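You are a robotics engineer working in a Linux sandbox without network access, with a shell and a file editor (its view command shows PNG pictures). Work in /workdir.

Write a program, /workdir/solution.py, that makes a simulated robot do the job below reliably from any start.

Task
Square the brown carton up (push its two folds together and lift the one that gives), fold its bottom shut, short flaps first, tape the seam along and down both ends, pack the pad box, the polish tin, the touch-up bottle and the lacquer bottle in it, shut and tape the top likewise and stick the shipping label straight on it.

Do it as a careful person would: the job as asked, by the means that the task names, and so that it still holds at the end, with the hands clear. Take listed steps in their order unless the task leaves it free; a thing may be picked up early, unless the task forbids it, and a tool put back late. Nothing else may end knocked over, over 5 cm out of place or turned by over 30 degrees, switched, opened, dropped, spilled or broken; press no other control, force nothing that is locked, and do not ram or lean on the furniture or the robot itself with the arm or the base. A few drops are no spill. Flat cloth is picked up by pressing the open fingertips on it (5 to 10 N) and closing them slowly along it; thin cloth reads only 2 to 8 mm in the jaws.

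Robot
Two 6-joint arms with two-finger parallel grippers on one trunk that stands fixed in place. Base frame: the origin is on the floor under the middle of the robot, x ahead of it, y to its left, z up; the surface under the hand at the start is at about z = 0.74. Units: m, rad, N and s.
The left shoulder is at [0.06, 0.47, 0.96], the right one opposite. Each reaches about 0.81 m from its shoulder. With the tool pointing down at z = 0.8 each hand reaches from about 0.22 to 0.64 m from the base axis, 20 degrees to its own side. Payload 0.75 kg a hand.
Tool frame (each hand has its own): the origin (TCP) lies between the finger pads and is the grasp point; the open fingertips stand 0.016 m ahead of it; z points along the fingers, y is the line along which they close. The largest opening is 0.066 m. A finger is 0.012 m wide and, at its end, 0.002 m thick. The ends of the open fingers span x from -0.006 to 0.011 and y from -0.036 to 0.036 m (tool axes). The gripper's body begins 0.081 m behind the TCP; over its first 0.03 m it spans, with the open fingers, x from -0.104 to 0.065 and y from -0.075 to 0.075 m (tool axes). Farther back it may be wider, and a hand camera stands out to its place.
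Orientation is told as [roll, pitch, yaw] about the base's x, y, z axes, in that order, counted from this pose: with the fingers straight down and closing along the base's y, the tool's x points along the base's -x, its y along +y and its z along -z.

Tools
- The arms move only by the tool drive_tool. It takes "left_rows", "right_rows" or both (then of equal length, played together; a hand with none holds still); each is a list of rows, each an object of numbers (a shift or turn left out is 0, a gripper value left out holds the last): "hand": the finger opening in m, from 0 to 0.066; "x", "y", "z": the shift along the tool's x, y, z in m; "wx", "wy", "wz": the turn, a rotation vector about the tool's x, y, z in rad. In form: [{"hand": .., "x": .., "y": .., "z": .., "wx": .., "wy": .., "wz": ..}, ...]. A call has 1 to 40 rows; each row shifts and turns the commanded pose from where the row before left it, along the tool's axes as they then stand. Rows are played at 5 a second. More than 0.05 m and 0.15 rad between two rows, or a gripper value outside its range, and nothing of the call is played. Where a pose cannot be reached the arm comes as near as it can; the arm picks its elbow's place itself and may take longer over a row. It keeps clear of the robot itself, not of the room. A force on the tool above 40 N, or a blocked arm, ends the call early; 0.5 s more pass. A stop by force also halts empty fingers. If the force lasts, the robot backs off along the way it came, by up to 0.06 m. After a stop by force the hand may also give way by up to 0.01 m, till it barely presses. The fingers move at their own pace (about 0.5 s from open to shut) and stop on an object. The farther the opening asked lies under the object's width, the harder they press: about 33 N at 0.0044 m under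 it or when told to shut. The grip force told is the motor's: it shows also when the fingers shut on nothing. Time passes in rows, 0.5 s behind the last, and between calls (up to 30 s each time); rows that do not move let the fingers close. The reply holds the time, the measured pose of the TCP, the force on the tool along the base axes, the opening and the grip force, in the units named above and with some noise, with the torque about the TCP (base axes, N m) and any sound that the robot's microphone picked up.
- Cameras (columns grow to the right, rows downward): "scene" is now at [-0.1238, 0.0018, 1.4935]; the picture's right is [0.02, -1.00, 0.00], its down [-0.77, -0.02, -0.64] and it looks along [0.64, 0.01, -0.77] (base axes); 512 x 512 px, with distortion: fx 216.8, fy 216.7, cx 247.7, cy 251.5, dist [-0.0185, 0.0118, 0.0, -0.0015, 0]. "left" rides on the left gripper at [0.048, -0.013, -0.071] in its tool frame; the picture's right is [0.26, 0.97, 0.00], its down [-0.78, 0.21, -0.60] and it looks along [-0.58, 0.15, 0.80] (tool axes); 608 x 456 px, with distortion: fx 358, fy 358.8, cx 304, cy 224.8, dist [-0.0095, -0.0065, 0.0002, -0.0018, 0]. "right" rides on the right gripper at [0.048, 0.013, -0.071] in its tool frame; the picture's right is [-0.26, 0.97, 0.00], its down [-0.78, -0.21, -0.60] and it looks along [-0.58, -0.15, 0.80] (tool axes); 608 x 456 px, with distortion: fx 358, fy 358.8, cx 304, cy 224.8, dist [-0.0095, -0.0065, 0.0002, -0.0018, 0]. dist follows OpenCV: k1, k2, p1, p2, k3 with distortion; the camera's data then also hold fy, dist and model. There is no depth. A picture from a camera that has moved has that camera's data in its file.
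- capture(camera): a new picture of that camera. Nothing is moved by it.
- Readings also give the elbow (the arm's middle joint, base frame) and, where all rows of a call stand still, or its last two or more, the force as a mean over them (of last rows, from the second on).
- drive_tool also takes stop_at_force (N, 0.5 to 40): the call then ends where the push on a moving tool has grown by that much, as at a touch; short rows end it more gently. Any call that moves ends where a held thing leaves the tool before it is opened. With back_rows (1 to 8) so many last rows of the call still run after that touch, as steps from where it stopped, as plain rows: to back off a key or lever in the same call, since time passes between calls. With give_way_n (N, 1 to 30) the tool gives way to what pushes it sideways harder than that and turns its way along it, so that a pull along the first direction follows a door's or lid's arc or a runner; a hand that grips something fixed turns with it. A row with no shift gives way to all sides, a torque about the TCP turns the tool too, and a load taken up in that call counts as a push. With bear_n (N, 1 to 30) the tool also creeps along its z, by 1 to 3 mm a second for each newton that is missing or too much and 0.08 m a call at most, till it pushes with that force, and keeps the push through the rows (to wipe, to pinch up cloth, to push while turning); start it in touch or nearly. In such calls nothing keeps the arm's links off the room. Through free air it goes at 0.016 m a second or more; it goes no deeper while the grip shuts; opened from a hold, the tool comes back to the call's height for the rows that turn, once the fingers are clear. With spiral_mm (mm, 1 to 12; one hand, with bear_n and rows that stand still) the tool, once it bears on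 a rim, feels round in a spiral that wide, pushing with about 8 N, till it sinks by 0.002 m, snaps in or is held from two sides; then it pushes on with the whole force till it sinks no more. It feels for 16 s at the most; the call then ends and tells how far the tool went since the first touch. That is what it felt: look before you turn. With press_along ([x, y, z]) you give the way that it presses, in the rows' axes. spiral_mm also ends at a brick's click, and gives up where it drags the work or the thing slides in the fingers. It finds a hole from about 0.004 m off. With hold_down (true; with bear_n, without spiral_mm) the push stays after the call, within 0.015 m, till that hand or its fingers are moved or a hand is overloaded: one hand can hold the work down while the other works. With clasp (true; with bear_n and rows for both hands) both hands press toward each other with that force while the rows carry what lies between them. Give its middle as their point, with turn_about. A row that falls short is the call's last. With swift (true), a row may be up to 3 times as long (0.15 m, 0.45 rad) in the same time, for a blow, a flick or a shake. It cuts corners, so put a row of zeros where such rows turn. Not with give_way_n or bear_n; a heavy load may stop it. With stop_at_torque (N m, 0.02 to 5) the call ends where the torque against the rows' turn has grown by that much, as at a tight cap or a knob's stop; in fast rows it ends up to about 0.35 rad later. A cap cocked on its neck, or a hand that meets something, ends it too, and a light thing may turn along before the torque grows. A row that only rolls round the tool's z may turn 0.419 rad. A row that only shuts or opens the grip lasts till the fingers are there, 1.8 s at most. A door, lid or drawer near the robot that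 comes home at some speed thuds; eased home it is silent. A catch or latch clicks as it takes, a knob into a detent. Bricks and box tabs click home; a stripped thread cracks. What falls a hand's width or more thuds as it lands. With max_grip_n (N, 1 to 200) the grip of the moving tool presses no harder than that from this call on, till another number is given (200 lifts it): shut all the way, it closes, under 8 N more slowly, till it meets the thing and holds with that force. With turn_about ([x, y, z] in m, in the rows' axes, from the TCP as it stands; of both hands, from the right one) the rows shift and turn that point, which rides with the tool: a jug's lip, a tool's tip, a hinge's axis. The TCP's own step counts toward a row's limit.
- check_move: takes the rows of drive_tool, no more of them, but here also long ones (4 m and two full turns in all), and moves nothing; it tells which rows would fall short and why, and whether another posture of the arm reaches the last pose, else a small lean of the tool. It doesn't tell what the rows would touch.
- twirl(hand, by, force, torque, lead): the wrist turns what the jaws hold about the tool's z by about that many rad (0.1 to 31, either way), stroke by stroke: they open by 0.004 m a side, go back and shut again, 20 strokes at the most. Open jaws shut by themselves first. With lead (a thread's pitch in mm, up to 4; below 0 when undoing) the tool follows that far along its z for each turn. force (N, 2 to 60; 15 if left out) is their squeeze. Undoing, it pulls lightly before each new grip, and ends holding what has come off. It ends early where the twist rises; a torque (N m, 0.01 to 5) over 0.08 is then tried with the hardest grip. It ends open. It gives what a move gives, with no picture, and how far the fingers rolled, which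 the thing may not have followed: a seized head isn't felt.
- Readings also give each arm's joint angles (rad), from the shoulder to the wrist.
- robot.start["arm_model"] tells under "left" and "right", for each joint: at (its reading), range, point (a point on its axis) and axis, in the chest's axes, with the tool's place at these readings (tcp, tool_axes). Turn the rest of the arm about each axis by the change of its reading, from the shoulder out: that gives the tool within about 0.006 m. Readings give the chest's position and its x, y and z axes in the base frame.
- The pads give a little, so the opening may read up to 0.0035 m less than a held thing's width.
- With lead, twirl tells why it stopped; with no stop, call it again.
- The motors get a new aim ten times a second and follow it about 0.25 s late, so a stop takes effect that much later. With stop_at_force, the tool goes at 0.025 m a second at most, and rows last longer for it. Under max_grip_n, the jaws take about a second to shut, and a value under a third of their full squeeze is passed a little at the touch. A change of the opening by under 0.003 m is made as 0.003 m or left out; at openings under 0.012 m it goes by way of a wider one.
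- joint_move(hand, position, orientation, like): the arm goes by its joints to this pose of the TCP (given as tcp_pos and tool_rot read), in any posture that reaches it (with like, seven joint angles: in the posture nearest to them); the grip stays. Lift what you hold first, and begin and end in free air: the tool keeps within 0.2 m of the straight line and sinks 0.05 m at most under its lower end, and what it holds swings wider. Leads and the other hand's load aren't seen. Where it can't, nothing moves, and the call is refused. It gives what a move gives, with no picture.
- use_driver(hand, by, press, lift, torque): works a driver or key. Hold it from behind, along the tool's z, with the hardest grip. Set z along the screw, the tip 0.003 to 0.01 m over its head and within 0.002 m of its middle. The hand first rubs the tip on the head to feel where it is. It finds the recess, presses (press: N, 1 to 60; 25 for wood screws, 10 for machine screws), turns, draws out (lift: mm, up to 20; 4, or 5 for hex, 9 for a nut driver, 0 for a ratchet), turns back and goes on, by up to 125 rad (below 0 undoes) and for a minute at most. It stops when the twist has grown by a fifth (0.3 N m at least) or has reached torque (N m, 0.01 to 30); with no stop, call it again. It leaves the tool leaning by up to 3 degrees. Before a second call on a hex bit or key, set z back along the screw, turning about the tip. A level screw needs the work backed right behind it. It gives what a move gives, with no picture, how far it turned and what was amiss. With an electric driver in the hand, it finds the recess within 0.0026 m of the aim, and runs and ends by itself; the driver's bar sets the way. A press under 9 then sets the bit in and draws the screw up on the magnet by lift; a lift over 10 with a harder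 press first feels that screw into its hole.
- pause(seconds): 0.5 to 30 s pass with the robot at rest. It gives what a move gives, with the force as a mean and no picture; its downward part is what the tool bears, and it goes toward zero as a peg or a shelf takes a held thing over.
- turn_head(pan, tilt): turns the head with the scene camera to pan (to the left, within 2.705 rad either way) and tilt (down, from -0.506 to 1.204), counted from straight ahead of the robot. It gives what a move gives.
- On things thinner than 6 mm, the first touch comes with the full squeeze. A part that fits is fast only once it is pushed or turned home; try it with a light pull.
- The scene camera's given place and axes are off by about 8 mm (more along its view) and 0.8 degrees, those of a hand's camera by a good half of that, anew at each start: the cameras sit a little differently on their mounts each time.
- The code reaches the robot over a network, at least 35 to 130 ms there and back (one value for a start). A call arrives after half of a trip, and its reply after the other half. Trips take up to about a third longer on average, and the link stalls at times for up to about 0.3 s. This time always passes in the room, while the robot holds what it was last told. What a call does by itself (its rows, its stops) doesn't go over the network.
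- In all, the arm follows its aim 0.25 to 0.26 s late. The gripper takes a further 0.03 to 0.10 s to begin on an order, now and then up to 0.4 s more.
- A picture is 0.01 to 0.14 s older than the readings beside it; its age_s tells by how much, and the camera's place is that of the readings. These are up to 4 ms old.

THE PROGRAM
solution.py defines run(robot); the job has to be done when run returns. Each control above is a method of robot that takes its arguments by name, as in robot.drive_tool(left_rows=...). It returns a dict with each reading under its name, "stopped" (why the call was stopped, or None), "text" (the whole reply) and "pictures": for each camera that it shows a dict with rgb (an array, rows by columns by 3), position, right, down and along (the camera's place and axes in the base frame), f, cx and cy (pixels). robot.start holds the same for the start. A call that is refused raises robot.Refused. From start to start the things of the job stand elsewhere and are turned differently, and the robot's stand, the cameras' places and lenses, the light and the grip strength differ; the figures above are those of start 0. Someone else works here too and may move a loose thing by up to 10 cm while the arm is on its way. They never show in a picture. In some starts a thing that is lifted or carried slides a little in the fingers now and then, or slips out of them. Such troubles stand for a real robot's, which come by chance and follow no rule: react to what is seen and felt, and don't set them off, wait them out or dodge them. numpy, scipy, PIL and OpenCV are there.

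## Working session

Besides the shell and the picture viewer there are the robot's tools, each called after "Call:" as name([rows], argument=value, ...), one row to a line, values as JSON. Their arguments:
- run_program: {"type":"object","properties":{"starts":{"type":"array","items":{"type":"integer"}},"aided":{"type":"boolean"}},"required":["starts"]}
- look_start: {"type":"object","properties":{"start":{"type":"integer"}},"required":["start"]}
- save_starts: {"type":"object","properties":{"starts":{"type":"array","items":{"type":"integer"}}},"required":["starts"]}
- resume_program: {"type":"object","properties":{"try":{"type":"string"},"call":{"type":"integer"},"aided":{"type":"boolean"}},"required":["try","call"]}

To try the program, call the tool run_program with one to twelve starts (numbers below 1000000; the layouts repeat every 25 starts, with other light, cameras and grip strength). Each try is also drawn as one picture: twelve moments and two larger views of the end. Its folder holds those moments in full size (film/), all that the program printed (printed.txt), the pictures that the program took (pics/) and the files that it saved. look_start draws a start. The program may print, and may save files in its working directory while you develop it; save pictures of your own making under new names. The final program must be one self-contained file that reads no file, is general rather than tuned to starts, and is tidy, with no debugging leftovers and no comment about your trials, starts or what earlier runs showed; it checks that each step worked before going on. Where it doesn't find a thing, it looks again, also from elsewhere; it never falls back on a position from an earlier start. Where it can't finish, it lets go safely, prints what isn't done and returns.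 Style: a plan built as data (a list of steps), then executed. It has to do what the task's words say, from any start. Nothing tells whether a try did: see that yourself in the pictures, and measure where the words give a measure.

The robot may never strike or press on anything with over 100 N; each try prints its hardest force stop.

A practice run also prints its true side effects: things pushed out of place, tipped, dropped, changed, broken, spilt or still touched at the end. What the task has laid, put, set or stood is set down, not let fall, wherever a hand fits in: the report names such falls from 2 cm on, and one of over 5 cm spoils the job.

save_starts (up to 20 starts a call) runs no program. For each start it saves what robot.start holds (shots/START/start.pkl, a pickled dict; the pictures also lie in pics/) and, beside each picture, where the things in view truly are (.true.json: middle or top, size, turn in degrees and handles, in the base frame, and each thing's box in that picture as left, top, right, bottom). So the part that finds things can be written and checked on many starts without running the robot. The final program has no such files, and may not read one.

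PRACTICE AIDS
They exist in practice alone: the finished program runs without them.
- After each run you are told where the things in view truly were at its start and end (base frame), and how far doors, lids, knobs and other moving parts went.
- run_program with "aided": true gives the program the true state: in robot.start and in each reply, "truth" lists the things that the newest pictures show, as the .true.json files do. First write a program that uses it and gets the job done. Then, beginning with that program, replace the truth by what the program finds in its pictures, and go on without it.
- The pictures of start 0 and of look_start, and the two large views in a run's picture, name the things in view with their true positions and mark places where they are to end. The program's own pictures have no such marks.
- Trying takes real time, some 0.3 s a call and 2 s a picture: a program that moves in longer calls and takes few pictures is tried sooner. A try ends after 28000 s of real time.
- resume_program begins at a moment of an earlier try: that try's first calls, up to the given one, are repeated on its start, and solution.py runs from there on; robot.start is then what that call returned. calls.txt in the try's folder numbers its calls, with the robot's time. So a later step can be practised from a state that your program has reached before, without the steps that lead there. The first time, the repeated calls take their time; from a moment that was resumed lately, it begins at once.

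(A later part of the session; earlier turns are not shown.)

Call:
resume_program(try="047_start1", call=134, aided=true)

```text
start 1: the program ran to its end; ended at 438 s after 22 calls; force stops 0; side effects: parcel back bottom is still touched; parcel front bottom is still touched; parcel gun is still touched; picture: runs/048_start1/film.png
truly, at the start (base frame, m): brown carton middle [0.363, 0.145, 0.742], turned -90.0 degrees; pad box middle [0.604, 0.056, 0.754], turned 46.0 degrees; brown carton inside top [0.318, 0.145, 0.813], turned -90.0 degrees; polish tin middle [0.437, -0.235, 0.753], turned 12.0 degrees; touch-up bottle middle [0.598, -0.302, 0.777], turned -30.0 degrees; lacquer bottle middle [0.612, -0.198, 0.777], turned -174.0 degrees; shipping label middle [0.576, 0.24, 0.815], turned -90.0 degrees; brown carton back wall middle [0.363, 0.005, 0.751], turned to 178.0 degrees (shut 90.0, open 0.0); brown carton back bottom flap middle [0.277, 0.005, 0.751], turned to 0.0 degrees (shut 90.0, open 0.0); brown carton left bottom flap middle [0.28, 0.175, 0.748], turned to 0.0 degrees (shut 90.0, open 0.0); brown carton back top flap middle [0.449, 0.005, 0.751], turned to 0.0 degrees (shut 90.0, open 0.0); brown carton left wall middle [0.363, 0.175, 0.748], turned to 2.0 degrees (shut 90.0, open 0.0); brown carton front bottom flap middle [0.277, 0.145, 0.742], turned to 0.0 degrees (shut 90.0, open 0.0); brown carton left top flap middle [0.445, 0.175, 0.748], turned to 0.0 degrees (shut 90.0, open 0.0); brown carton front top flap middle [0.449, 0.145, 0.742], turned to 0.0 degrees (shut 90.0, open 0.0); red tape gun middle [0.406, 0.384, 0.769], turned 2.0 degrees
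truly, at the end (base frame, m): brown carton middle [0.257, 0.079, 0.861], turned -88.0 degrees; pad box middle [0.604, 0.056, 0.754], turned 46.0 degrees; brown carton inside top [0.328, 0.083, 0.906], turned -88.0 degrees; polish tin middle [0.437, -0.235, 0.753], turned 12.0 degrees; touch-up bottle middle [0.598, -0.302, 0.777], turned -30.0 degrees; shipping label middle [0.576, 0.24, 0.815], turned -90.0 degrees; brown carton right bottom flap middle [0.331, 0.016, 0.908], turned to 90.0 degrees (shut 90.0, open 0.0); brown carton right wall middle [0.333, -0.02, 0.861], turned to 89.4 degrees (shut 90.0, open 0.0); red tape gun middle [0.324, 0.2, 1.069], turned -84.0 degrees; brown carton back bottom flap middle [0.364, 0.083, 0.912], turned to 90.3 degrees (shut 90.0, open 0.0); brown carton front bottom flap middle [0.292, 0.081, 0.912], turned to 90.4 degrees (shut 90.0, open 0.0); brown carton back wall middle [0.4, 0.084, 0.861], turned to 90.6 degrees (shut 90.0, open 0.0); brown carton left bottom flap middle [0.325, 0.148, 0.908], turned to 90.0 degrees (shut 90.0, open 0.0); brown carton front top flap middle [0.257, 0.079, 0.775], turned to 0.4 degrees (shut 90.0, open 0.0); brown carton left wall middle [0.324, 0.184, 0.861], turned to 89.4 degrees (shut 90.0, open 0.0); label feeder middle [0.614, 0.24, 0.777], turned -90.0 degrees
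truly, parts that move: brown carton back wall turns from 90 (shut) to 0 (open) degrees: 178 at the start, 90.3 to 178 on the way, 90.6 at the end; brown carton back bottom flap turns from 90 (shut) to 0 (open) degrees: 0 at the start, 0 to 90.3 on the way, 90.3 at the end; brown carton left bottom flap turns from 90 (shut) to 0 (open) degrees: 0 at the start, 0 to 90 on the way, 90 at the end; brown carton back top flap turns from 90 (shut) to 0 (open) degrees: 0 at the start, 0 to 5.8 on the way, 2 at the end; brown carton left wall turns from 90 (shut) to 0 (open) degrees: 2 at the start, 2 to 89.7 on the way, 89.4 at the end; brown carton front bottom flap turns from 90 (shut) to 0 (open) degrees: 0 at the start, -0.6 to 90.4 on the way, 90.4 at the end; brown carton left top flap turns from 90 (shut) to 0 (open) degrees: 0 at the start, 0 to 0 on the way, 0 at the end; brown carton front top flap turns from 90 (shut) to 0 (open) degrees: 0 at the start, -2.1 to 1.4 on the way, 0.4 at the end
  T#138 seated fb=52 kb=44 lb=87 lw=89 rb=86 rw=89 c [0.256, 0.079, 0.861] y-87 t90 red_tape_gun [0.408, 0.385, 0.939] y3 t10
 #140 r [ 0.335 -0.001  0.933] e [ 2.6 -2.1  1.8] [-0.  -0.3  0.3] F [-1. -2. 22.] o 0.0648
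  T#141 held fb=90 kb=89 lb=90 lw=89 rb=90 rw=89 c [0.256, 0.079, 0.861] y-88 t90
above roller [0.3328 0.0643 0.9544]  #144 l [0.33  0.143 1.127] e [ 1.9  0.1 -1.1] [ 0.7 -0.6  0. ] F [-2.  9. -9.] o 0.0216
  T#146 above fb=90 kb=90 lb=90 lw=89 rb=90 rw=89 c [0.256, 0.079, 0.861] y-88 t90 red_tape_gun [0.33, 0.1, 1.099] y-84 t92
   > 148 heard: rip
pressed roller [0.3345 0.0589 0.9259]  #148 l [0.331 0.141 1.097] e [ 2.8 -2.   0.8] [-0.4 -0.5  0.8] F [-0. -3.  8.] o 0.0216
  T#150 pressed fb=90 kb=90 lb=90 lw=89 rb=90 rw=89 c [0.256, 0.079, 0.861] y-88 t90 red_tape_gun [0.331, 0.098, 1.07] y-84 t91
   > 151 heard: rip, rip
0.03 roller [0.33   0.1097 0.9254]  #151 l [0.327 0.193 1.096] e [ 1.8 -0.2 -0.1] [-0.7 -0.1  1.1] F [ 1. -9.  4.] o 0.0216
  T#153 0.03 fb=90 kb=90 lb=90 lw=89 rb=90 rw=89 c [0.257, 0.079, 0.861] y-88 t90 red_tape_gun [0.327, 0.15, 1.069] y-84 t91
   > 154 heard: rip, rip
0.08 roller [0.3271 0.1605 0.9248]  #154 l [0.324 0.243 1.096] e [ 1.6 -0.2 -0.3] [-0.4 -0.   1.1] F [ 2. -8.  5.] o 0.0216
  T#156 0.08 fb=90 kb=90 lb=90 lw=89 rb=90 rw=89 c [0.257, 0.079, 0.861] y-88 t90 red_tape_gun [0.324, 0.2, 1.069] y-84 t91
```

```bash
cd /workdir; ls dev runs | head -100
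```

```text
dev:
base0.py
box.py
cal.py
cal2.py
crop.py
exp.py
kin.py
lay.py
mont.py
mot0.py
mot1.py
sq.py
vis0.py

runs:
003_start1
004_start1
005_start1
006_start1
007_start1
008_start1
008_start2
009_start1
009_start2
010_start1
011_start1
012_start1
013_start1
014_start1
015_start1
016_start1
017_start1
018_start1
019_start1
020_start1
021_start1
022_start1
023_start1
024_start1
025_start1
026_start1
027_start1
028_start1
029_start1
030_start1
031_start1
032_start1
033_start1
034_start1
035_start1
036_start1
037_start1
038_start1
039_start1
040_start1
041_start1
042_start1
043_start1
044_start1
045_start1
046_start1
047_start1
048_start1
```

```bash
cd /workdir; cat dev/kin.py dev/mot1.py dev/box.py dev/exp.py
```

```text
import numpy as np, cv2, pickle, math, time
from scipy.spatial.transform import Rotation as Rot
R0=np.diag([-1.,1.,-1.])
A=np.array
def Rx(a): c,s=np.cos(a),np.sin(a); return A([[1,0,0],[0,c,-s],[0,s,c]])
def Ry(a): c,s=np.cos(a),np.sin(a); return A([[c,0,s],[0,1,0],[-s,0,c]])
def Rz(a): c,s=np.cos(a),np.sin(a); return A([[c,-s,0],[s,c,0],[0,0,1]])
def rv2R(v): return Rot.from_rotvec(v).as_matrix()
def R2rv(R): return Rot.from_matrix(R).as_rotvec()
def unit(v): v=A(v,float); return v/np.linalg.norm(v)
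def rpy2R(r): return Rot.from_euler('xyz',r).as_matrix()@R0
def R2rpy(R): return Rot.from_matrix(R@R0).as_euler('xyz')
def D(r=0,p=0,y=0): return rpy2R(np.radians([r,p,y]))
def frame_zy(z,y):
    z=unit(z); y=unit(A(y,float)-z*np.dot(y,z)); return np.c_[np.cross(y,z),y,z]
def frame_zx(z,x):
    z=unit(z); x=unit(A(x,float)-z*np.dot(x,z)); return np.c_[x,np.cross(z,x),z]
SH={'left':A([0.06,0.47,0.96]),'right':A([0.06,-0.47,0.96])}
SG={'left':-1.,'right':1.}
L1=math.hypot(0.3,0.06); A1=math.atan2(0.06,0.3); L2=0.3; L3=0.1997
QLO=A([-3.054,-1.815,0.035,-3.054,-1.8326,-3.054]); QHI=A([3.054,1.2217,3.1067,3.054,2.199,3.054])
def fk(h,q,full=False):
    s=SG[h]; Ra=Rz(s*q[0]); e=SH[h]+Ra@Ry(q[1]+A1)@A([0,0,L1]); Rf=Ra@Ry(q[1]+q[2]); w=e+Rf[:,2]*L2
    R=Rf@Rz(s*q[3])@Ry(q[4])@Rz(s*q[5]); p=w+R[:,2]*L3
    return (p,R,e,w) if full else (p,R)
def ik(h,p,R,flip=False):
    s=SG[h]; w=A(p)-R[:,2]*L3-SH[h]; az=math.atan2(w[1],w[0]); r=math.hypot(w[0],w[1]); d=np.linalg.norm(w)
    c=(d*d-L1*L1-L2*L2)/(2*L1*L2)
    if abs(c)>1: return None
    b=math.acos(c); a=math.atan2(r,w[2])-math.atan2(L2*math.sin(b),L1+L2*c)
    q1=a-A1; q2=b+A1
    M=(Rz(az)@Ry(q1+q2)).T@R
    q4=math.acos(np.clip(M[2,2],-1,1)); q3=math.atan2(M[1,2],M[0,2]); q5=math.atan2(M[2,1],-M[2,0])
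    if flip:
        q4=-q4; q3=q3-math.copysign(math.pi,q3); q5=q5-math.copysign(math.pi,q5)
    return A([s*az,q1,q2,s*q3,q4,s*q5])
def margin(q): return -1 if q is None else float(min((q-QLO).min(),(QHI-q).min()))
def q6(rep,h): q=rep[h+'_joint angles']; return A(q[:2]+q[3:])
CAMP={'left':A([0.048,-0.013,-0.071]),'right':A([0.048,0.013,-0.071])}
def camR(h):
    s=-SG[h]; return frame_zx([-0.58,0.15*s,0.80],[0.26*s,0.97,0])
def pose(rep,h): return A(rep[h+'_tcp_pos']),rpy2R(rep[h+'_tool_rot'])
def look_pose(h,target,direction,dist,xhint):
    """tool pose whose camera looks at target along direction"""
    Rc=frame_zy(direction,xhint); R=Rc@camR(h).T
    return A(target)-unit(direction)*dist-R@CAMP[h],R
FRIC=A([0.0022,0.003,0.006,0.0035,0.004,0.0025]); FRIC_LOAD=A([0,0.0017,0,0,0,0]); SAG=A([0,0.0031,0.0026,0.011,0,0])
STIFF=A([70,420,360,60,70,12.])
def axes(h,q):
    s=SG[h]; p,R,e,w=fk(h,q,True); Ra=Rz(s*q[0]); Rf=Ra@Ry(q[1]+q[2]); R4=Rf@Rz(s*q[3])
    return [(SH[h],A([0,0,s])),(SH[h],Ra[:,1]),(e,Ra[:,1]),(w,s*Rf[:,2]),(w,R4[:,1]),(w,s*R[:,2])]
def grav(h,q,load=None):
    p,R,e,w=fk(h,q,True); ms=[(0.8,SH[h]+(e-SH[h])*0.68,1),(0.32,e+(w-e)*0.35,2),(0.41,e+(w-e)*0.8,3),(0.12,w+R[:,2]*0.045,4),(0.6,w+R[:,2]*0.105-R[:,0]*0.015,5)]
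    if load is not None: ms.append((load[0],p+R@load[1],5))
    return A([sum(np.cross(c-o,[0,0,-9.81*m])@a for m,c,k in ms if k>=j) for j,(o,a) in enumerate(axes(h,q))])
def ikn(h,p,R,near):
    qs=[q for q in (ik(h,p,R),ik(h,p,R,True)) if q is not None]
    if not qs: raise RuntimeError('no ik %s %s'%(h,p))
    return min(qs,key=lambda q:np.abs(q-near).max())
class Arm:
    def __init__(s,h,rep):
        s.h=h; s.dq=np.zeros(6); s.cmd=pose(rep,h); s.q=ik(h,*s.cmd); s.dir=np.zeros(6); s.trim=np.zeros(6); s.load=None; s.force=np.zeros(3); s.fpt=np.zeros(3)
    @property
    def goal(s): return fk(s.h,s.q)
    @property
    def p(s): return s.goal[0]
    @property
    def R(s): return s.goal[1]
    def comp(s,q):
        g=grav(s.h,q); f=FRIC+FRIC_LOAD*abs(g)
        s.dir=np.clip(s.dir+(q-s.q)/f*2,-1,1); s.q=q
        p,R=fk(s.h,q); tau=A([np.cross(p+R@s.fpt-o,s.force)@a for o,a in axes(s.h,q)])
        if s.load is not None: tau=tau-(grav(s.h,q,s.load)-g)
        return fk(s.h,q-s.dq+s.dir*f-SAG*g+s.trim+tau/STIFF)
class Bot:
    def __init__(s,robot,dq=None):
        s.r=robot; s.rep=robot.start; s.a={h:Arm(h,s.rep) for h in SH}; s.n=0; s.ncap=0; s.L=s.a['left']; s.Rt=s.a['right']
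        for h in dq or (): s.a[h].dq=np.radians(dq[h]); s.a[h].q=s.a[h].q+s.a[h].dq
    def qm(s,h): a=s.a[h]; return ikn(h,*pose(s.rep,h),a.q)+a.dq
    def at(s,h): return fk(h,s.qm(h))
    def sync(s,h,p,R):
        a=s.a[h]; q=ik(h,A(p,float),R); a.trim[:]=0; a.cmd=a.comp(q); c=a.cmd
        s.rep=s.r.joint_move(hand=h,position=[float(x) for x in c[0]],orientation=[float(x) for x in R2rpy(c[1])],like=[float(x) for x in np.r_[q[:2],0,q[2:]]]); s.n+=1; s.extra(); s.save()
    def line(s,h,way,step=0.03,ang=0.1):
        a=s.a[h]; p,R=a.goal; q=a.q; out=[]
        for w in way:
            p1,R1=A(w[0],float),w[1]; hand=w[2] if len(w)>2 else None
            rv=R2rv(R.T@R1); n=max(1,int(np.ceil(max(np.linalg.norm(p1-p)/step,np.linalg.norm(rv)/ang)-1e-6)))
            for i in range(1,n+1):
                q=ikn(h,p+(p1-p)*i/n,R@rv2R(rv*i/n),q); out.append((q,hand))
                if margin(q)<0: print('LIMIT',h,np.round(q,2))
            p,R=p1,R1
        return out
    def play(s,tr,force=None,**k):
        n=max(len(v) for v in tr.values()); cmds={}
        for h,v in tr.items():
            a=s.a[h]; f0=a.force; cmds[h]=[(*a.cmd,None)]
            for j,(q,hand,*ff) in enumerate(v+[(v[-1][0],None)]*(n-len(v))):
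                if ff: a.force=A(ff[0],float)
                if force and h in force: a.force=f0+(A(force[h],float)-f0)*(j+1)/n
                a.cmd=a.comp(q); cmds[h].append((*a.cmd,hand))
        out={h:[] for h in tr}
        for j in range(n):
            m=int(max(max(np.linalg.norm(c[j+1][0]-c[j][0])/0.048,np.linalg.norm(R2rv(c[j][1].T@c[j+1][1]))/0.145) for c in cmds.values()))+1
            for h,c in cmds.items():
                (p,R,_),(p1,R1,hand)=c[j:j+2]; w=R2rv(R.T@R1)/m
                for i in range(m):
                    r=dict(zip(('x','y','z','wx','wy','wz'),map(float,np.r_[(R@rv2R(w*i)).T@(p1-p)/m,w])))
                    if hand is not None: r['hand']=float(hand)
                    out[h].append(r)
        n=len(out[h])
        for i in range(0,n,40):
            args={h+'_rows':v[i:i+40] for h,v in out.items()}
            s.rep=s.r.drive_tool(**args,**k); s.n+=1; s.extra()
            if s.rep['stopped']:
                for h in SH:
                    a=s.a[h]; a.cmd=pose(s.rep,h); a.q=s.qm(h); a.dir[:]=0; a.force=np.zeros(3); a.trim[:]=0
            s.save(args)
            if s.rep['stopped']: break
        return s.rep
    def save(s,args=None):
        pickle.dump(dict(n=s.n,args=args,arms={h:dict(vars(a)) for h,a in s.a.items()},rep={a:v for a,v in s.rep.items() if a!='pictures'}),open('moves.pkl','ab'))
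    def go(s,h,*way,step=0.03,ang=0.1,say=False,**k):
        s.play({h:s.line(h,way,step,ang)},**k)
        if say: s.show(h)
    def go2(s,l,r,step=0.03,ang=0.1,say=False,**k):
        s.play({'left':s.line('left',l,step,ang),'right':s.line('right',r,step,ang)},**k)
        if say: s.show('left'); s.show('right')
    def by(s,h,d,**k): a=s.a[h]; s.go(h,(a.p+d,a.R),**k)
    def push(s,n=6,**f): s.play({h:[(s.a[h].q,None)]*n for h in f},force=f)
    def grip(s,h,o,**k): a=s.a[h]; s.play({h:[(a.q,o),(a.q,None),(a.q,None)]},**k)
    def settle(s,*hs,n=2,tol=0.0012):
        for i in range(n):
            tr={}
            for h in hs:
                a=s.a[h]; e=a.q-s.qm(h)
                if np.linalg.norm(s.at(h)[0]-a.p)<tol and abs(e).max()<0.012: continue
                a.trim=a.trim+e; a.dir=np.where(abs(e)>0.002,np.sign(e),a.dir); tr[h]=[(a.q,None)]*2
            if not tr: break
            s.play(tr)
    def extra(s):
        for l in s.rep['text'].split('\n'):
            if not l.startswith(('left_','right_','time:','chest ','head pan','left joints allow','right joints allow','stops so far','truth')): print('   >',s.n,l[:200])
    def show(s,h,tag=''):
        p,R=s.at(h); c,Rc=s.a[h].goal
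        print(tag,'#%d'%s.n,h[0],np.round(p,3),'e',np.round((p-c)*1000,1),np.round(np.degrees(R2rv(R@Rc.T)),1),'F',np.round(s.rep[h+'_ft_force']),'o',s.rep[h+'_opening'])
    def cap(s,c,tag=''):
        r=s.r.capture(camera=c); s.n+=1; pic=r['pictures'][c]
        if r.get('truth'): s.rep=dict(s.rep,truth=r['truth'])
        pickle.dump(dict(cam=c,tag=tag,n=s.n,pic=pic,rep={k:v for k,v in s.rep.items() if k not in('pictures','text')},truth=r.get('truth')),open('cap%03d.pkl'%s.ncap,'wb')); s.ncap+=1
        s.save()
        return pic
    def truth(s):
        return {x['name'].replace('brown carton','c').replace(' ','_'):x for x in s.rep.get('truth') or []}
    def tt(s,tag='',more=()):
        t=s.truth(); o=[]
        for n,x in t.items():
            if 'now' in x and (abs(x['now'])>1.5 or 'wall' in n) and 'back_wall' not in n: o.append('%s=%d'%(''.join(w[0] for w in n.replace('back','k').split('_')[1:3]),x['now']))
        o.sort()
        for n in ('c',)+tuple(more):
            if n in t: x=t[n]; o.append('%s %s y%d t%d'%(n,x['centre'],x['yaw'],x['tilt']))
        print('  T#%d'%s.n,tag,' '.join(o))
    def wait(s,t): s.rep=s.r.pause(seconds=t); s.n+=1; s.extra(); s.save()
    def restore(s,run,call):
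        import glob
        f=open(glob.glob('/workdir/runs/%s*/moves.pkl'%run)[0],'rb')
        while 1:
            m=pickle.load(f)
            if m['n']==call: break
        for h in SH: vars(s.a[h]).update(m['arms'][h])
        s.n=call
        if 'left_tcp_pos' not in s.rep: s.rep=m['rep']
        s.save()
DQ1={'left':[-0.2,-0.1,0.5,0.2,-0.9,-3.2],'right':[1.0,0.1,-0.3,-2.9,-0.2,-1.5]}
def gun_pose(b):
    g=b.truth()['red_tape_gun']; R=Rz(np.radians(g['yaw'])); return A(g['centre'])-R@[-.1415,.0505,0],R
def gunR(a,travel,up=(0,0,1)):
    a=np.radians(a); t=unit(travel); n=unit(up); gx=-t*np.cos(a)-n*np.sin(a); gy=-t*np.sin(a)+n*np.cos(a); return np.c_[gx,gy,np.cross(gx,gy)]
def swing(b,h,p,R,flip=False,step=0.03,ang=0.09):
    a=b.a[h]; q=ikn(h,A(p,float),R,a.q) if flip is None else ik(h,A(p,float),R,flip)
    P=[fk(h,a.q+(q-a.q)*i/20) for i in range(21)]
    n=max(max(np.linalg.norm(u[0]-v[0])/step,np.linalg.norm(R2rv(u[1].T@v[1]))/ang) for u,v in zip(P,P[1:]))*20
    n=int(np.ceil(max(n,abs(q-a.q).max()/0.15,1)))
    return [(a.q+(q-a.q)*i/n,None) for i in range(1,n+1)]

def rows(b,h,way):
    """way: list of (p,R,hand,force) one per row"""
    q=b.a[h].q; o=[]
    for p,R,hand,F in way:
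        q=ikn(h,p,R,q); o.append((q,hand,F))
        if margin(q)<0: print('LIMIT',h,np.round(q,2))
    return o
UP=A([0,0,1.])
def corners(x,y,z): return A([[a,b_,c] for a in x for b_ in y for c in z])
HAND=np.r_[corners((-.104,-.06),(-.025,.025),(-.135,-.081)),corners((.03,.065),(-.025,.025),(-.10,-.065)),corners((-.02,.02),(-.075,.075),(-.11,-.081)),corners((-.005,.007),(-.036,.036),(.016,)),corners((-.03,.03),(-.035,.035),(-.22,))]
def clasp_pose(h,c,axis,rho,tilt,gap=0):
    d=SG[h]*unit(axis); x0=rv2R(unit(axis)*np.radians(rho))@-UP; t=np.radians(tilt)
    R=frame_zx(d*np.cos(t)+x0*np.sin(t),x0*np.cos(t)-d*np.sin(t))
    return A(c)-d*(0.103+gap+0.006*abs(np.sin(t)))-R@[0.001,0,0.016],R
def tilt_for(rho): return np.interp(rho,[0,90,180],[8,0,-8])
def turn_box(b,c0,ax0,rho0,c1,ax1,rho1,zl,F=6):
    def both(way):
        b.play({h:rows(b,h,[(*clasp_pose(h,c,ax,r,tilt_for(r),g),0.066,SG[h]*unit(ax)*f) for c,ax,r,g,f in way]) for h in SH})
    b.play({h:swing(b,h,*clasp_pose(h,c0+0.08*UP,ax0,rho0,tilt_for(rho0),0.05),flip=False) for h in SH})
    both([(c0+UP*z,ax0,rho0,g,0) for z,g in ((0.06,0.04),(0.04,0.03),(0.02,0.02),(0,0.012),(0,0.008),(0,0.004),(0,0))]+[(c0,ax0,rho0,0,f) for f in np.linspace(1,F,5)])
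    b.show('left'); b.show('right'); b.cap('scene'); b.tt('clasped')
    up0=A([c0[0],c0[1],zl]); up1=A([c1[0],c1[1],zl]); n=max(int(abs(rho1-rho0)/5),8)
    both([(c0+(up0-c0)*k,ax0,rho0,0,F) for k in np.linspace(0,1,9)[1:]]); b.cap('scene'); b.tt('lifted')
    both([(up0+(up1-up0)*k,ax0+(ax1-ax0)*k,rho0+(rho1-rho0)*k,0,F) for k in np.linspace(0,1,n+1)[1:]]); b.show('left'); b.show('right'); b.cap('scene'); b.tt('turned')
    both([(up1+(c1-up1)*k,ax1,rho1,0,F) for k in (0.2,0.4,0.6,0.75,0.87,0.95,1)]); b.cap('scene'); b.tt('down')
    both([(c1,ax1,rho1,0,f) for f in np.linspace(F,0,4)[1:]]+[(c1+UP*z,ax1,rho1,g,0) for z,g in ((0,0.006),(0,0.015),(0.02,0.03),(0.045,0.04),(0.07,0.05))]); b.cap('scene'); b.tt('free')
def azv(a): a=np.radians(a); return A([np.cos(a),np.sin(a),0])
def fest(b,h):
    a=b.a[h]; q=b.qm(h); p=fk(h,q)[0]; J=A([np.r_[np.cross(x,p-o),x] for o,x in axes(h,q)]); tau=STIFF*(a.q-q); w=1/(STIFF*FRIC)
    return a.force+np.linalg.lstsq(J[:,:3]*w[:,None],tau*w,rcond=None)[0]
def short_pose(h,c,ax,al,r,lean,gap=0,F=0):
    d=SG[h]*ax; a=np.radians(al); l=np.radians(lean); w=d*np.sin(a)+UP*np.cos(a); n=-d*np.cos(a)+UP*np.sin(a)
    z=d*np.sin(l)-UP*np.cos(l); R=frame_zx(z,-d*np.cos(l)-UP*np.sin(l))
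    t=c-d*0.1-0.003*UP+w*r+n*(0.003+gap+0.006*abs(n@R[:,0]))
    return t-R@[0.001,0,0.016],R,0.0,-n*F
def long_pose(h,c,ax,al,r,gap=0,F=0,lean=20,o=0.05):
    d=SG[h]*ax; e=SG[h]*np.cross(ax,UP); a=np.radians(al); l=np.radians(lean); w=e*np.sin(a)+UP*np.cos(a); n=-e*np.cos(a)+UP*np.sin(a)
    z=d*np.sin(l)-UP*np.cos(l); R=frame_zx(z,-d*np.cos(l)-UP*np.sin(l)); R=rv2R(np.cross(-UP,e)*np.radians(np.interp(al,[0,90],[32,15])))@R
    t=c-e*0.07+w*r+n*(0.003+gap+0.006*abs(n@R[:,0]))
    return t-R@[0.001,np.sign(e@R[:,1])*(o/2+0.002),0.016],R,o,-n*F
TG=(A([-0.187,0.0316,-0.003]),D(0,-39,0))
def tool(p,R): return A(p)+R@TG[0],R@TG[1]
def pick_gun(b):
    G=Rz(np.radians(2)); o=A([0.406,0.384,0.769])-G@[-.1415,.0505,0]; p,R=o+G@TG[0],G@D(0,-30,0)
    b.play({'left':[(q,0.05) for q,_ in swing(b,'left',p+[0,0,0.15],R)]})
    b.go('left',(p+[0,0,0.04],R),step=0.02); b.go('left',(p,R),step=0.01); b.settle('left'); b.show('left')
    b.grip('left',0.0); b.show('left'); b.by('left',[0,0,0.08],step=0.01); b.wait(2)
    b.L.fpt=TG[1].T@-TG[0]; b.L.load=(0.35,TG[1].T@(A([-0.11,0.04,0])-TG[0])); b.by('left',[0,0,0.1]); b.show('left'); b.cap('scene'); b.tt('gun',['red_tape_gun'])
def hold_pose(p,d,lean,F=0):
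    l=np.radians(lean); R=frame_zx(d*np.sin(l)-UP*np.cos(l),-d*np.cos(l)-UP*np.sin(l))
    return A(p)-R@[0.008,0,0.016],R,0.066,-UP*F
def run(robot):
    b=Bot(robot,DQ1); b.restore('047',134); c=A([.328,.082,.9145]); t=azv(93)
    b.grip('left',0.0,max_grip_n=12); b.wait(2); b.grip('left',0.0,max_grip_n=200); b.cap('scene'); b.tt('seated',['red_tape_gun'])
    hp=c-t*0.075
    b.play({'right':[(q,0.066) for q,_ in swing(b,'right',*hold_pose(hp+0.07*UP,t,45)[:2])]})
    b.play({'right':rows(b,'right',[hold_pose(hp+z*UP,t,45,np.interp(z,[0,0.04],[20,0])) for z in np.linspace(0.06,0,13)])}); b.show('right'); b.cap('scene'); b.tt('held')
    def g(s,dz,a): return tool(c+t*s+UP*(0.012+dz),gunR(a,t))
    def st(tag):
        p,R=b.at('left'); print(tag,'roller',np.round(p+R@b.L.fpt,4),end=' '); b.show('left'); b.cap('right',tag); b.cap('scene',tag); b.tt(tag,['red_tape_gun'])
    b.by('left',[0,0,0.15])
    b.play({'left':swing(b,'left',*g(0.15,0.06,55))}); b.go('left',g(-0.02,0.03,55)); st('above')
    b.go('left',g(-0.02,-0.002,55),step=0.005); b.push(left=[0,0,-8]); st('pressed')
    b.go('left',g(0.03,-0.002,55),step=0.005); st('0.03')
    b.go('left',g(0.08,-0.002,55),step=0.005); st('0.08')
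```

```bash
cd /workdir
cat runs/048_start1/printed.txt | head -60; ls runs/048_start1 runs/048_start1/pics; cat dev/mont.py dev/crop.py; python3 dev/mont.py 48 0.8 3 2 3 4 5 6 7 8 9
```

```text
  T#138 seated fb=52 kb=44 lb=87 lw=89 rb=86 rw=89 c [0.256, 0.079, 0.861] y-87 t90 red_tape_gun [0.408, 0.385, 0.939] y3 t10
 #140 r [ 0.335 -0.001  0.933] e [ 2.6 -2.1  1.8] [-0.  -0.3  0.3] F [-1. -2. 22.] o 0.0648
  T#141 held fb=90 kb=89 lb=90 lw=89 rb=90 rw=89 c [0.256, 0.079, 0.861] y-88 t90
above roller [0.3328 0.0643 0.9544]  #144 l [0.33  0.143 1.127] e [ 1.9  0.1 -1.1] [ 0.7 -0.6  0. ] F [-2.  9. -9.] o 0.0216
  T#146 above fb=90 kb=90 lb=90 lw=89 rb=90 rw=89 c [0.256, 0.079, 0.861] y-88 t90 red_tape_gun [0.33, 0.1, 1.099] y-84 t92
   > 148 heard: rip
pressed roller [0.3345 0.0589 0.9259]  #148 l [0.331 0.141 1.097] e [ 2.8 -2.   0.8] [-0.4 -0.5  0.8] F [-0. -3.  8.] o 0.0216
  T#150 pressed fb=90 kb=90 lb=90 lw=89 rb=90 rw=89 c [0.256, 0.079, 0.861] y-88 t90 red_tape_gun [0.331, 0.098, 1.07] y-84 t91
   > 151 heard: rip, rip
0.03 roller [0.33   0.1097 0.9254]  #151 l [0.327 0.193 1.096] e [ 1.8 -0.2 -0.1] [-0.7 -0.1  1.1] F [ 1. -9.  4.] o 0.0216
  T#153 0.03 fb=90 kb=90 lb=90 lw=89 rb=90 rw=89 c [0.257, 0.079, 0.861] y-88 t90 red_tape_gun [0.327, 0.15, 1.069] y-84 t91
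   > 154 heard: rip, rip
0.08 roller [0.3271 0.1605 0.9248]  #154 l [0.324 0.243 1.096] e [ 1.6 -0.2 -0.3] [-0.4 -0.   1.1] F [ 2. -8.  5.] o 0.0216
  T#156 0.08 fb=90 kb=90 lb=90 lw=89 rb=90 rw=89 c [0.257, 0.079, 0.861] y-88 t90 red_tape_gun [0.324, 0.2, 1.069] y-84 t91
runs/048_start1:
calls.txt
cap000.pkl
cap001.pkl
cap002.pkl
cap003.pkl
cap004.pkl
cap005.pkl
cap006.pkl
cap007.pkl
cap008.pkl
cap009.pkl
film
film.png
moves.pkl
pics
printed.txt
solution.py

runs/048_start1/pics:
175_scene.json
175_scene.png
179_scene.json
179_scene.png
182_scene.json
182_scene.png
186_right.json
186_right.png
187_scene.json
187_scene.png
190_right.json
190_right.png
191_scene.json
191_scene.png
193_right.json
193_right.png
194_scene.json
194_scene.png
196_right.json
196_right.png
197_scene.json
197_scene.png
import sys,pickle,glob,cv2,numpy as np
run=glob.glob('/workdir/runs/%03d_*'%int(sys.argv[1]))[0]
sc=float(sys.argv[2]); cols=int(sys.argv[3])
fs=sorted(glob.glob(run+'/cap*.pkl'))
idx=[int(a) for a in sys.argv[4:]] or range(len(fs))
ims=[]
for i in idx:
    d=pickle.load(open(fs[i],'rb')); im=np.ascontiguousarray(d['pic']['rgb'][:,:,::-1])
    if d['cam']!='scene': im=cv2.rotate(im,cv2.ROTATE_180)
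    else: im=cv2.resize(im[130:358,96:400],(608,456),interpolation=cv2.INTER_CUBIC)
    im=cv2.resize(im,None,fx=sc,fy=sc,interpolation=cv2.INTER_AREA if sc<1 else cv2.INTER_CUBIC)
    cv2.putText(im,'%d %s %s'%(i,d['cam'][0],d['tag']),(4,14),0,0.45,(0,255,255),1); ims.append(im)
while len(ims)%cols: ims.append(ims[0]*0)
cv2.imwrite('/tmp/m.png',np.vstack([np.hstack(ims[i:i+cols]) for i in range(0,len(ims),cols)]))
import sys,pickle,glob,cv2,numpy as np
# crop.py RUN x0 y0 x1 y1 scale cols idx..  (coords in the 180-rotated hand picture)
run=glob.glob('/workdir/runs/%03d_*'%int(sys.argv[1]))[0]
x0,y0,x1,y1=map(int,sys.argv[2:6]); sc=float(sys.argv[6]); cols=int(sys.argv[7])
fs=sorted(glob.glob(run+'/cap*.pkl')); ims=[]
for i in [int(a) for a in sys.argv[8:]] or range(len(fs)):
    d=pickle.load(open(fs[i],'rb')); im=np.ascontiguousarray(d['pic']['rgb'][:,:,::-1])
    if d['cam']!='scene': im=cv2.rotate(im,cv2.ROTATE_180)
    im=cv2.resize(im[y0:y1,x0:x1],None,fx=sc,fy=sc,interpolation=cv2.INTER_CUBIC)
    cv2.putText(im,'%d %s %s'%(i,d['cam'][0],d['tag']),(4,14),0,0.45,(0,255,255),1); ims.append(im)
while len(ims)%cols: ims.append(ims[0]*0)
cv2.imwrite('/tmp/m.png',np.vstack([np.hstack(ims[i:i+cols]) for i in range(0,len(ims),cols)]))
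```

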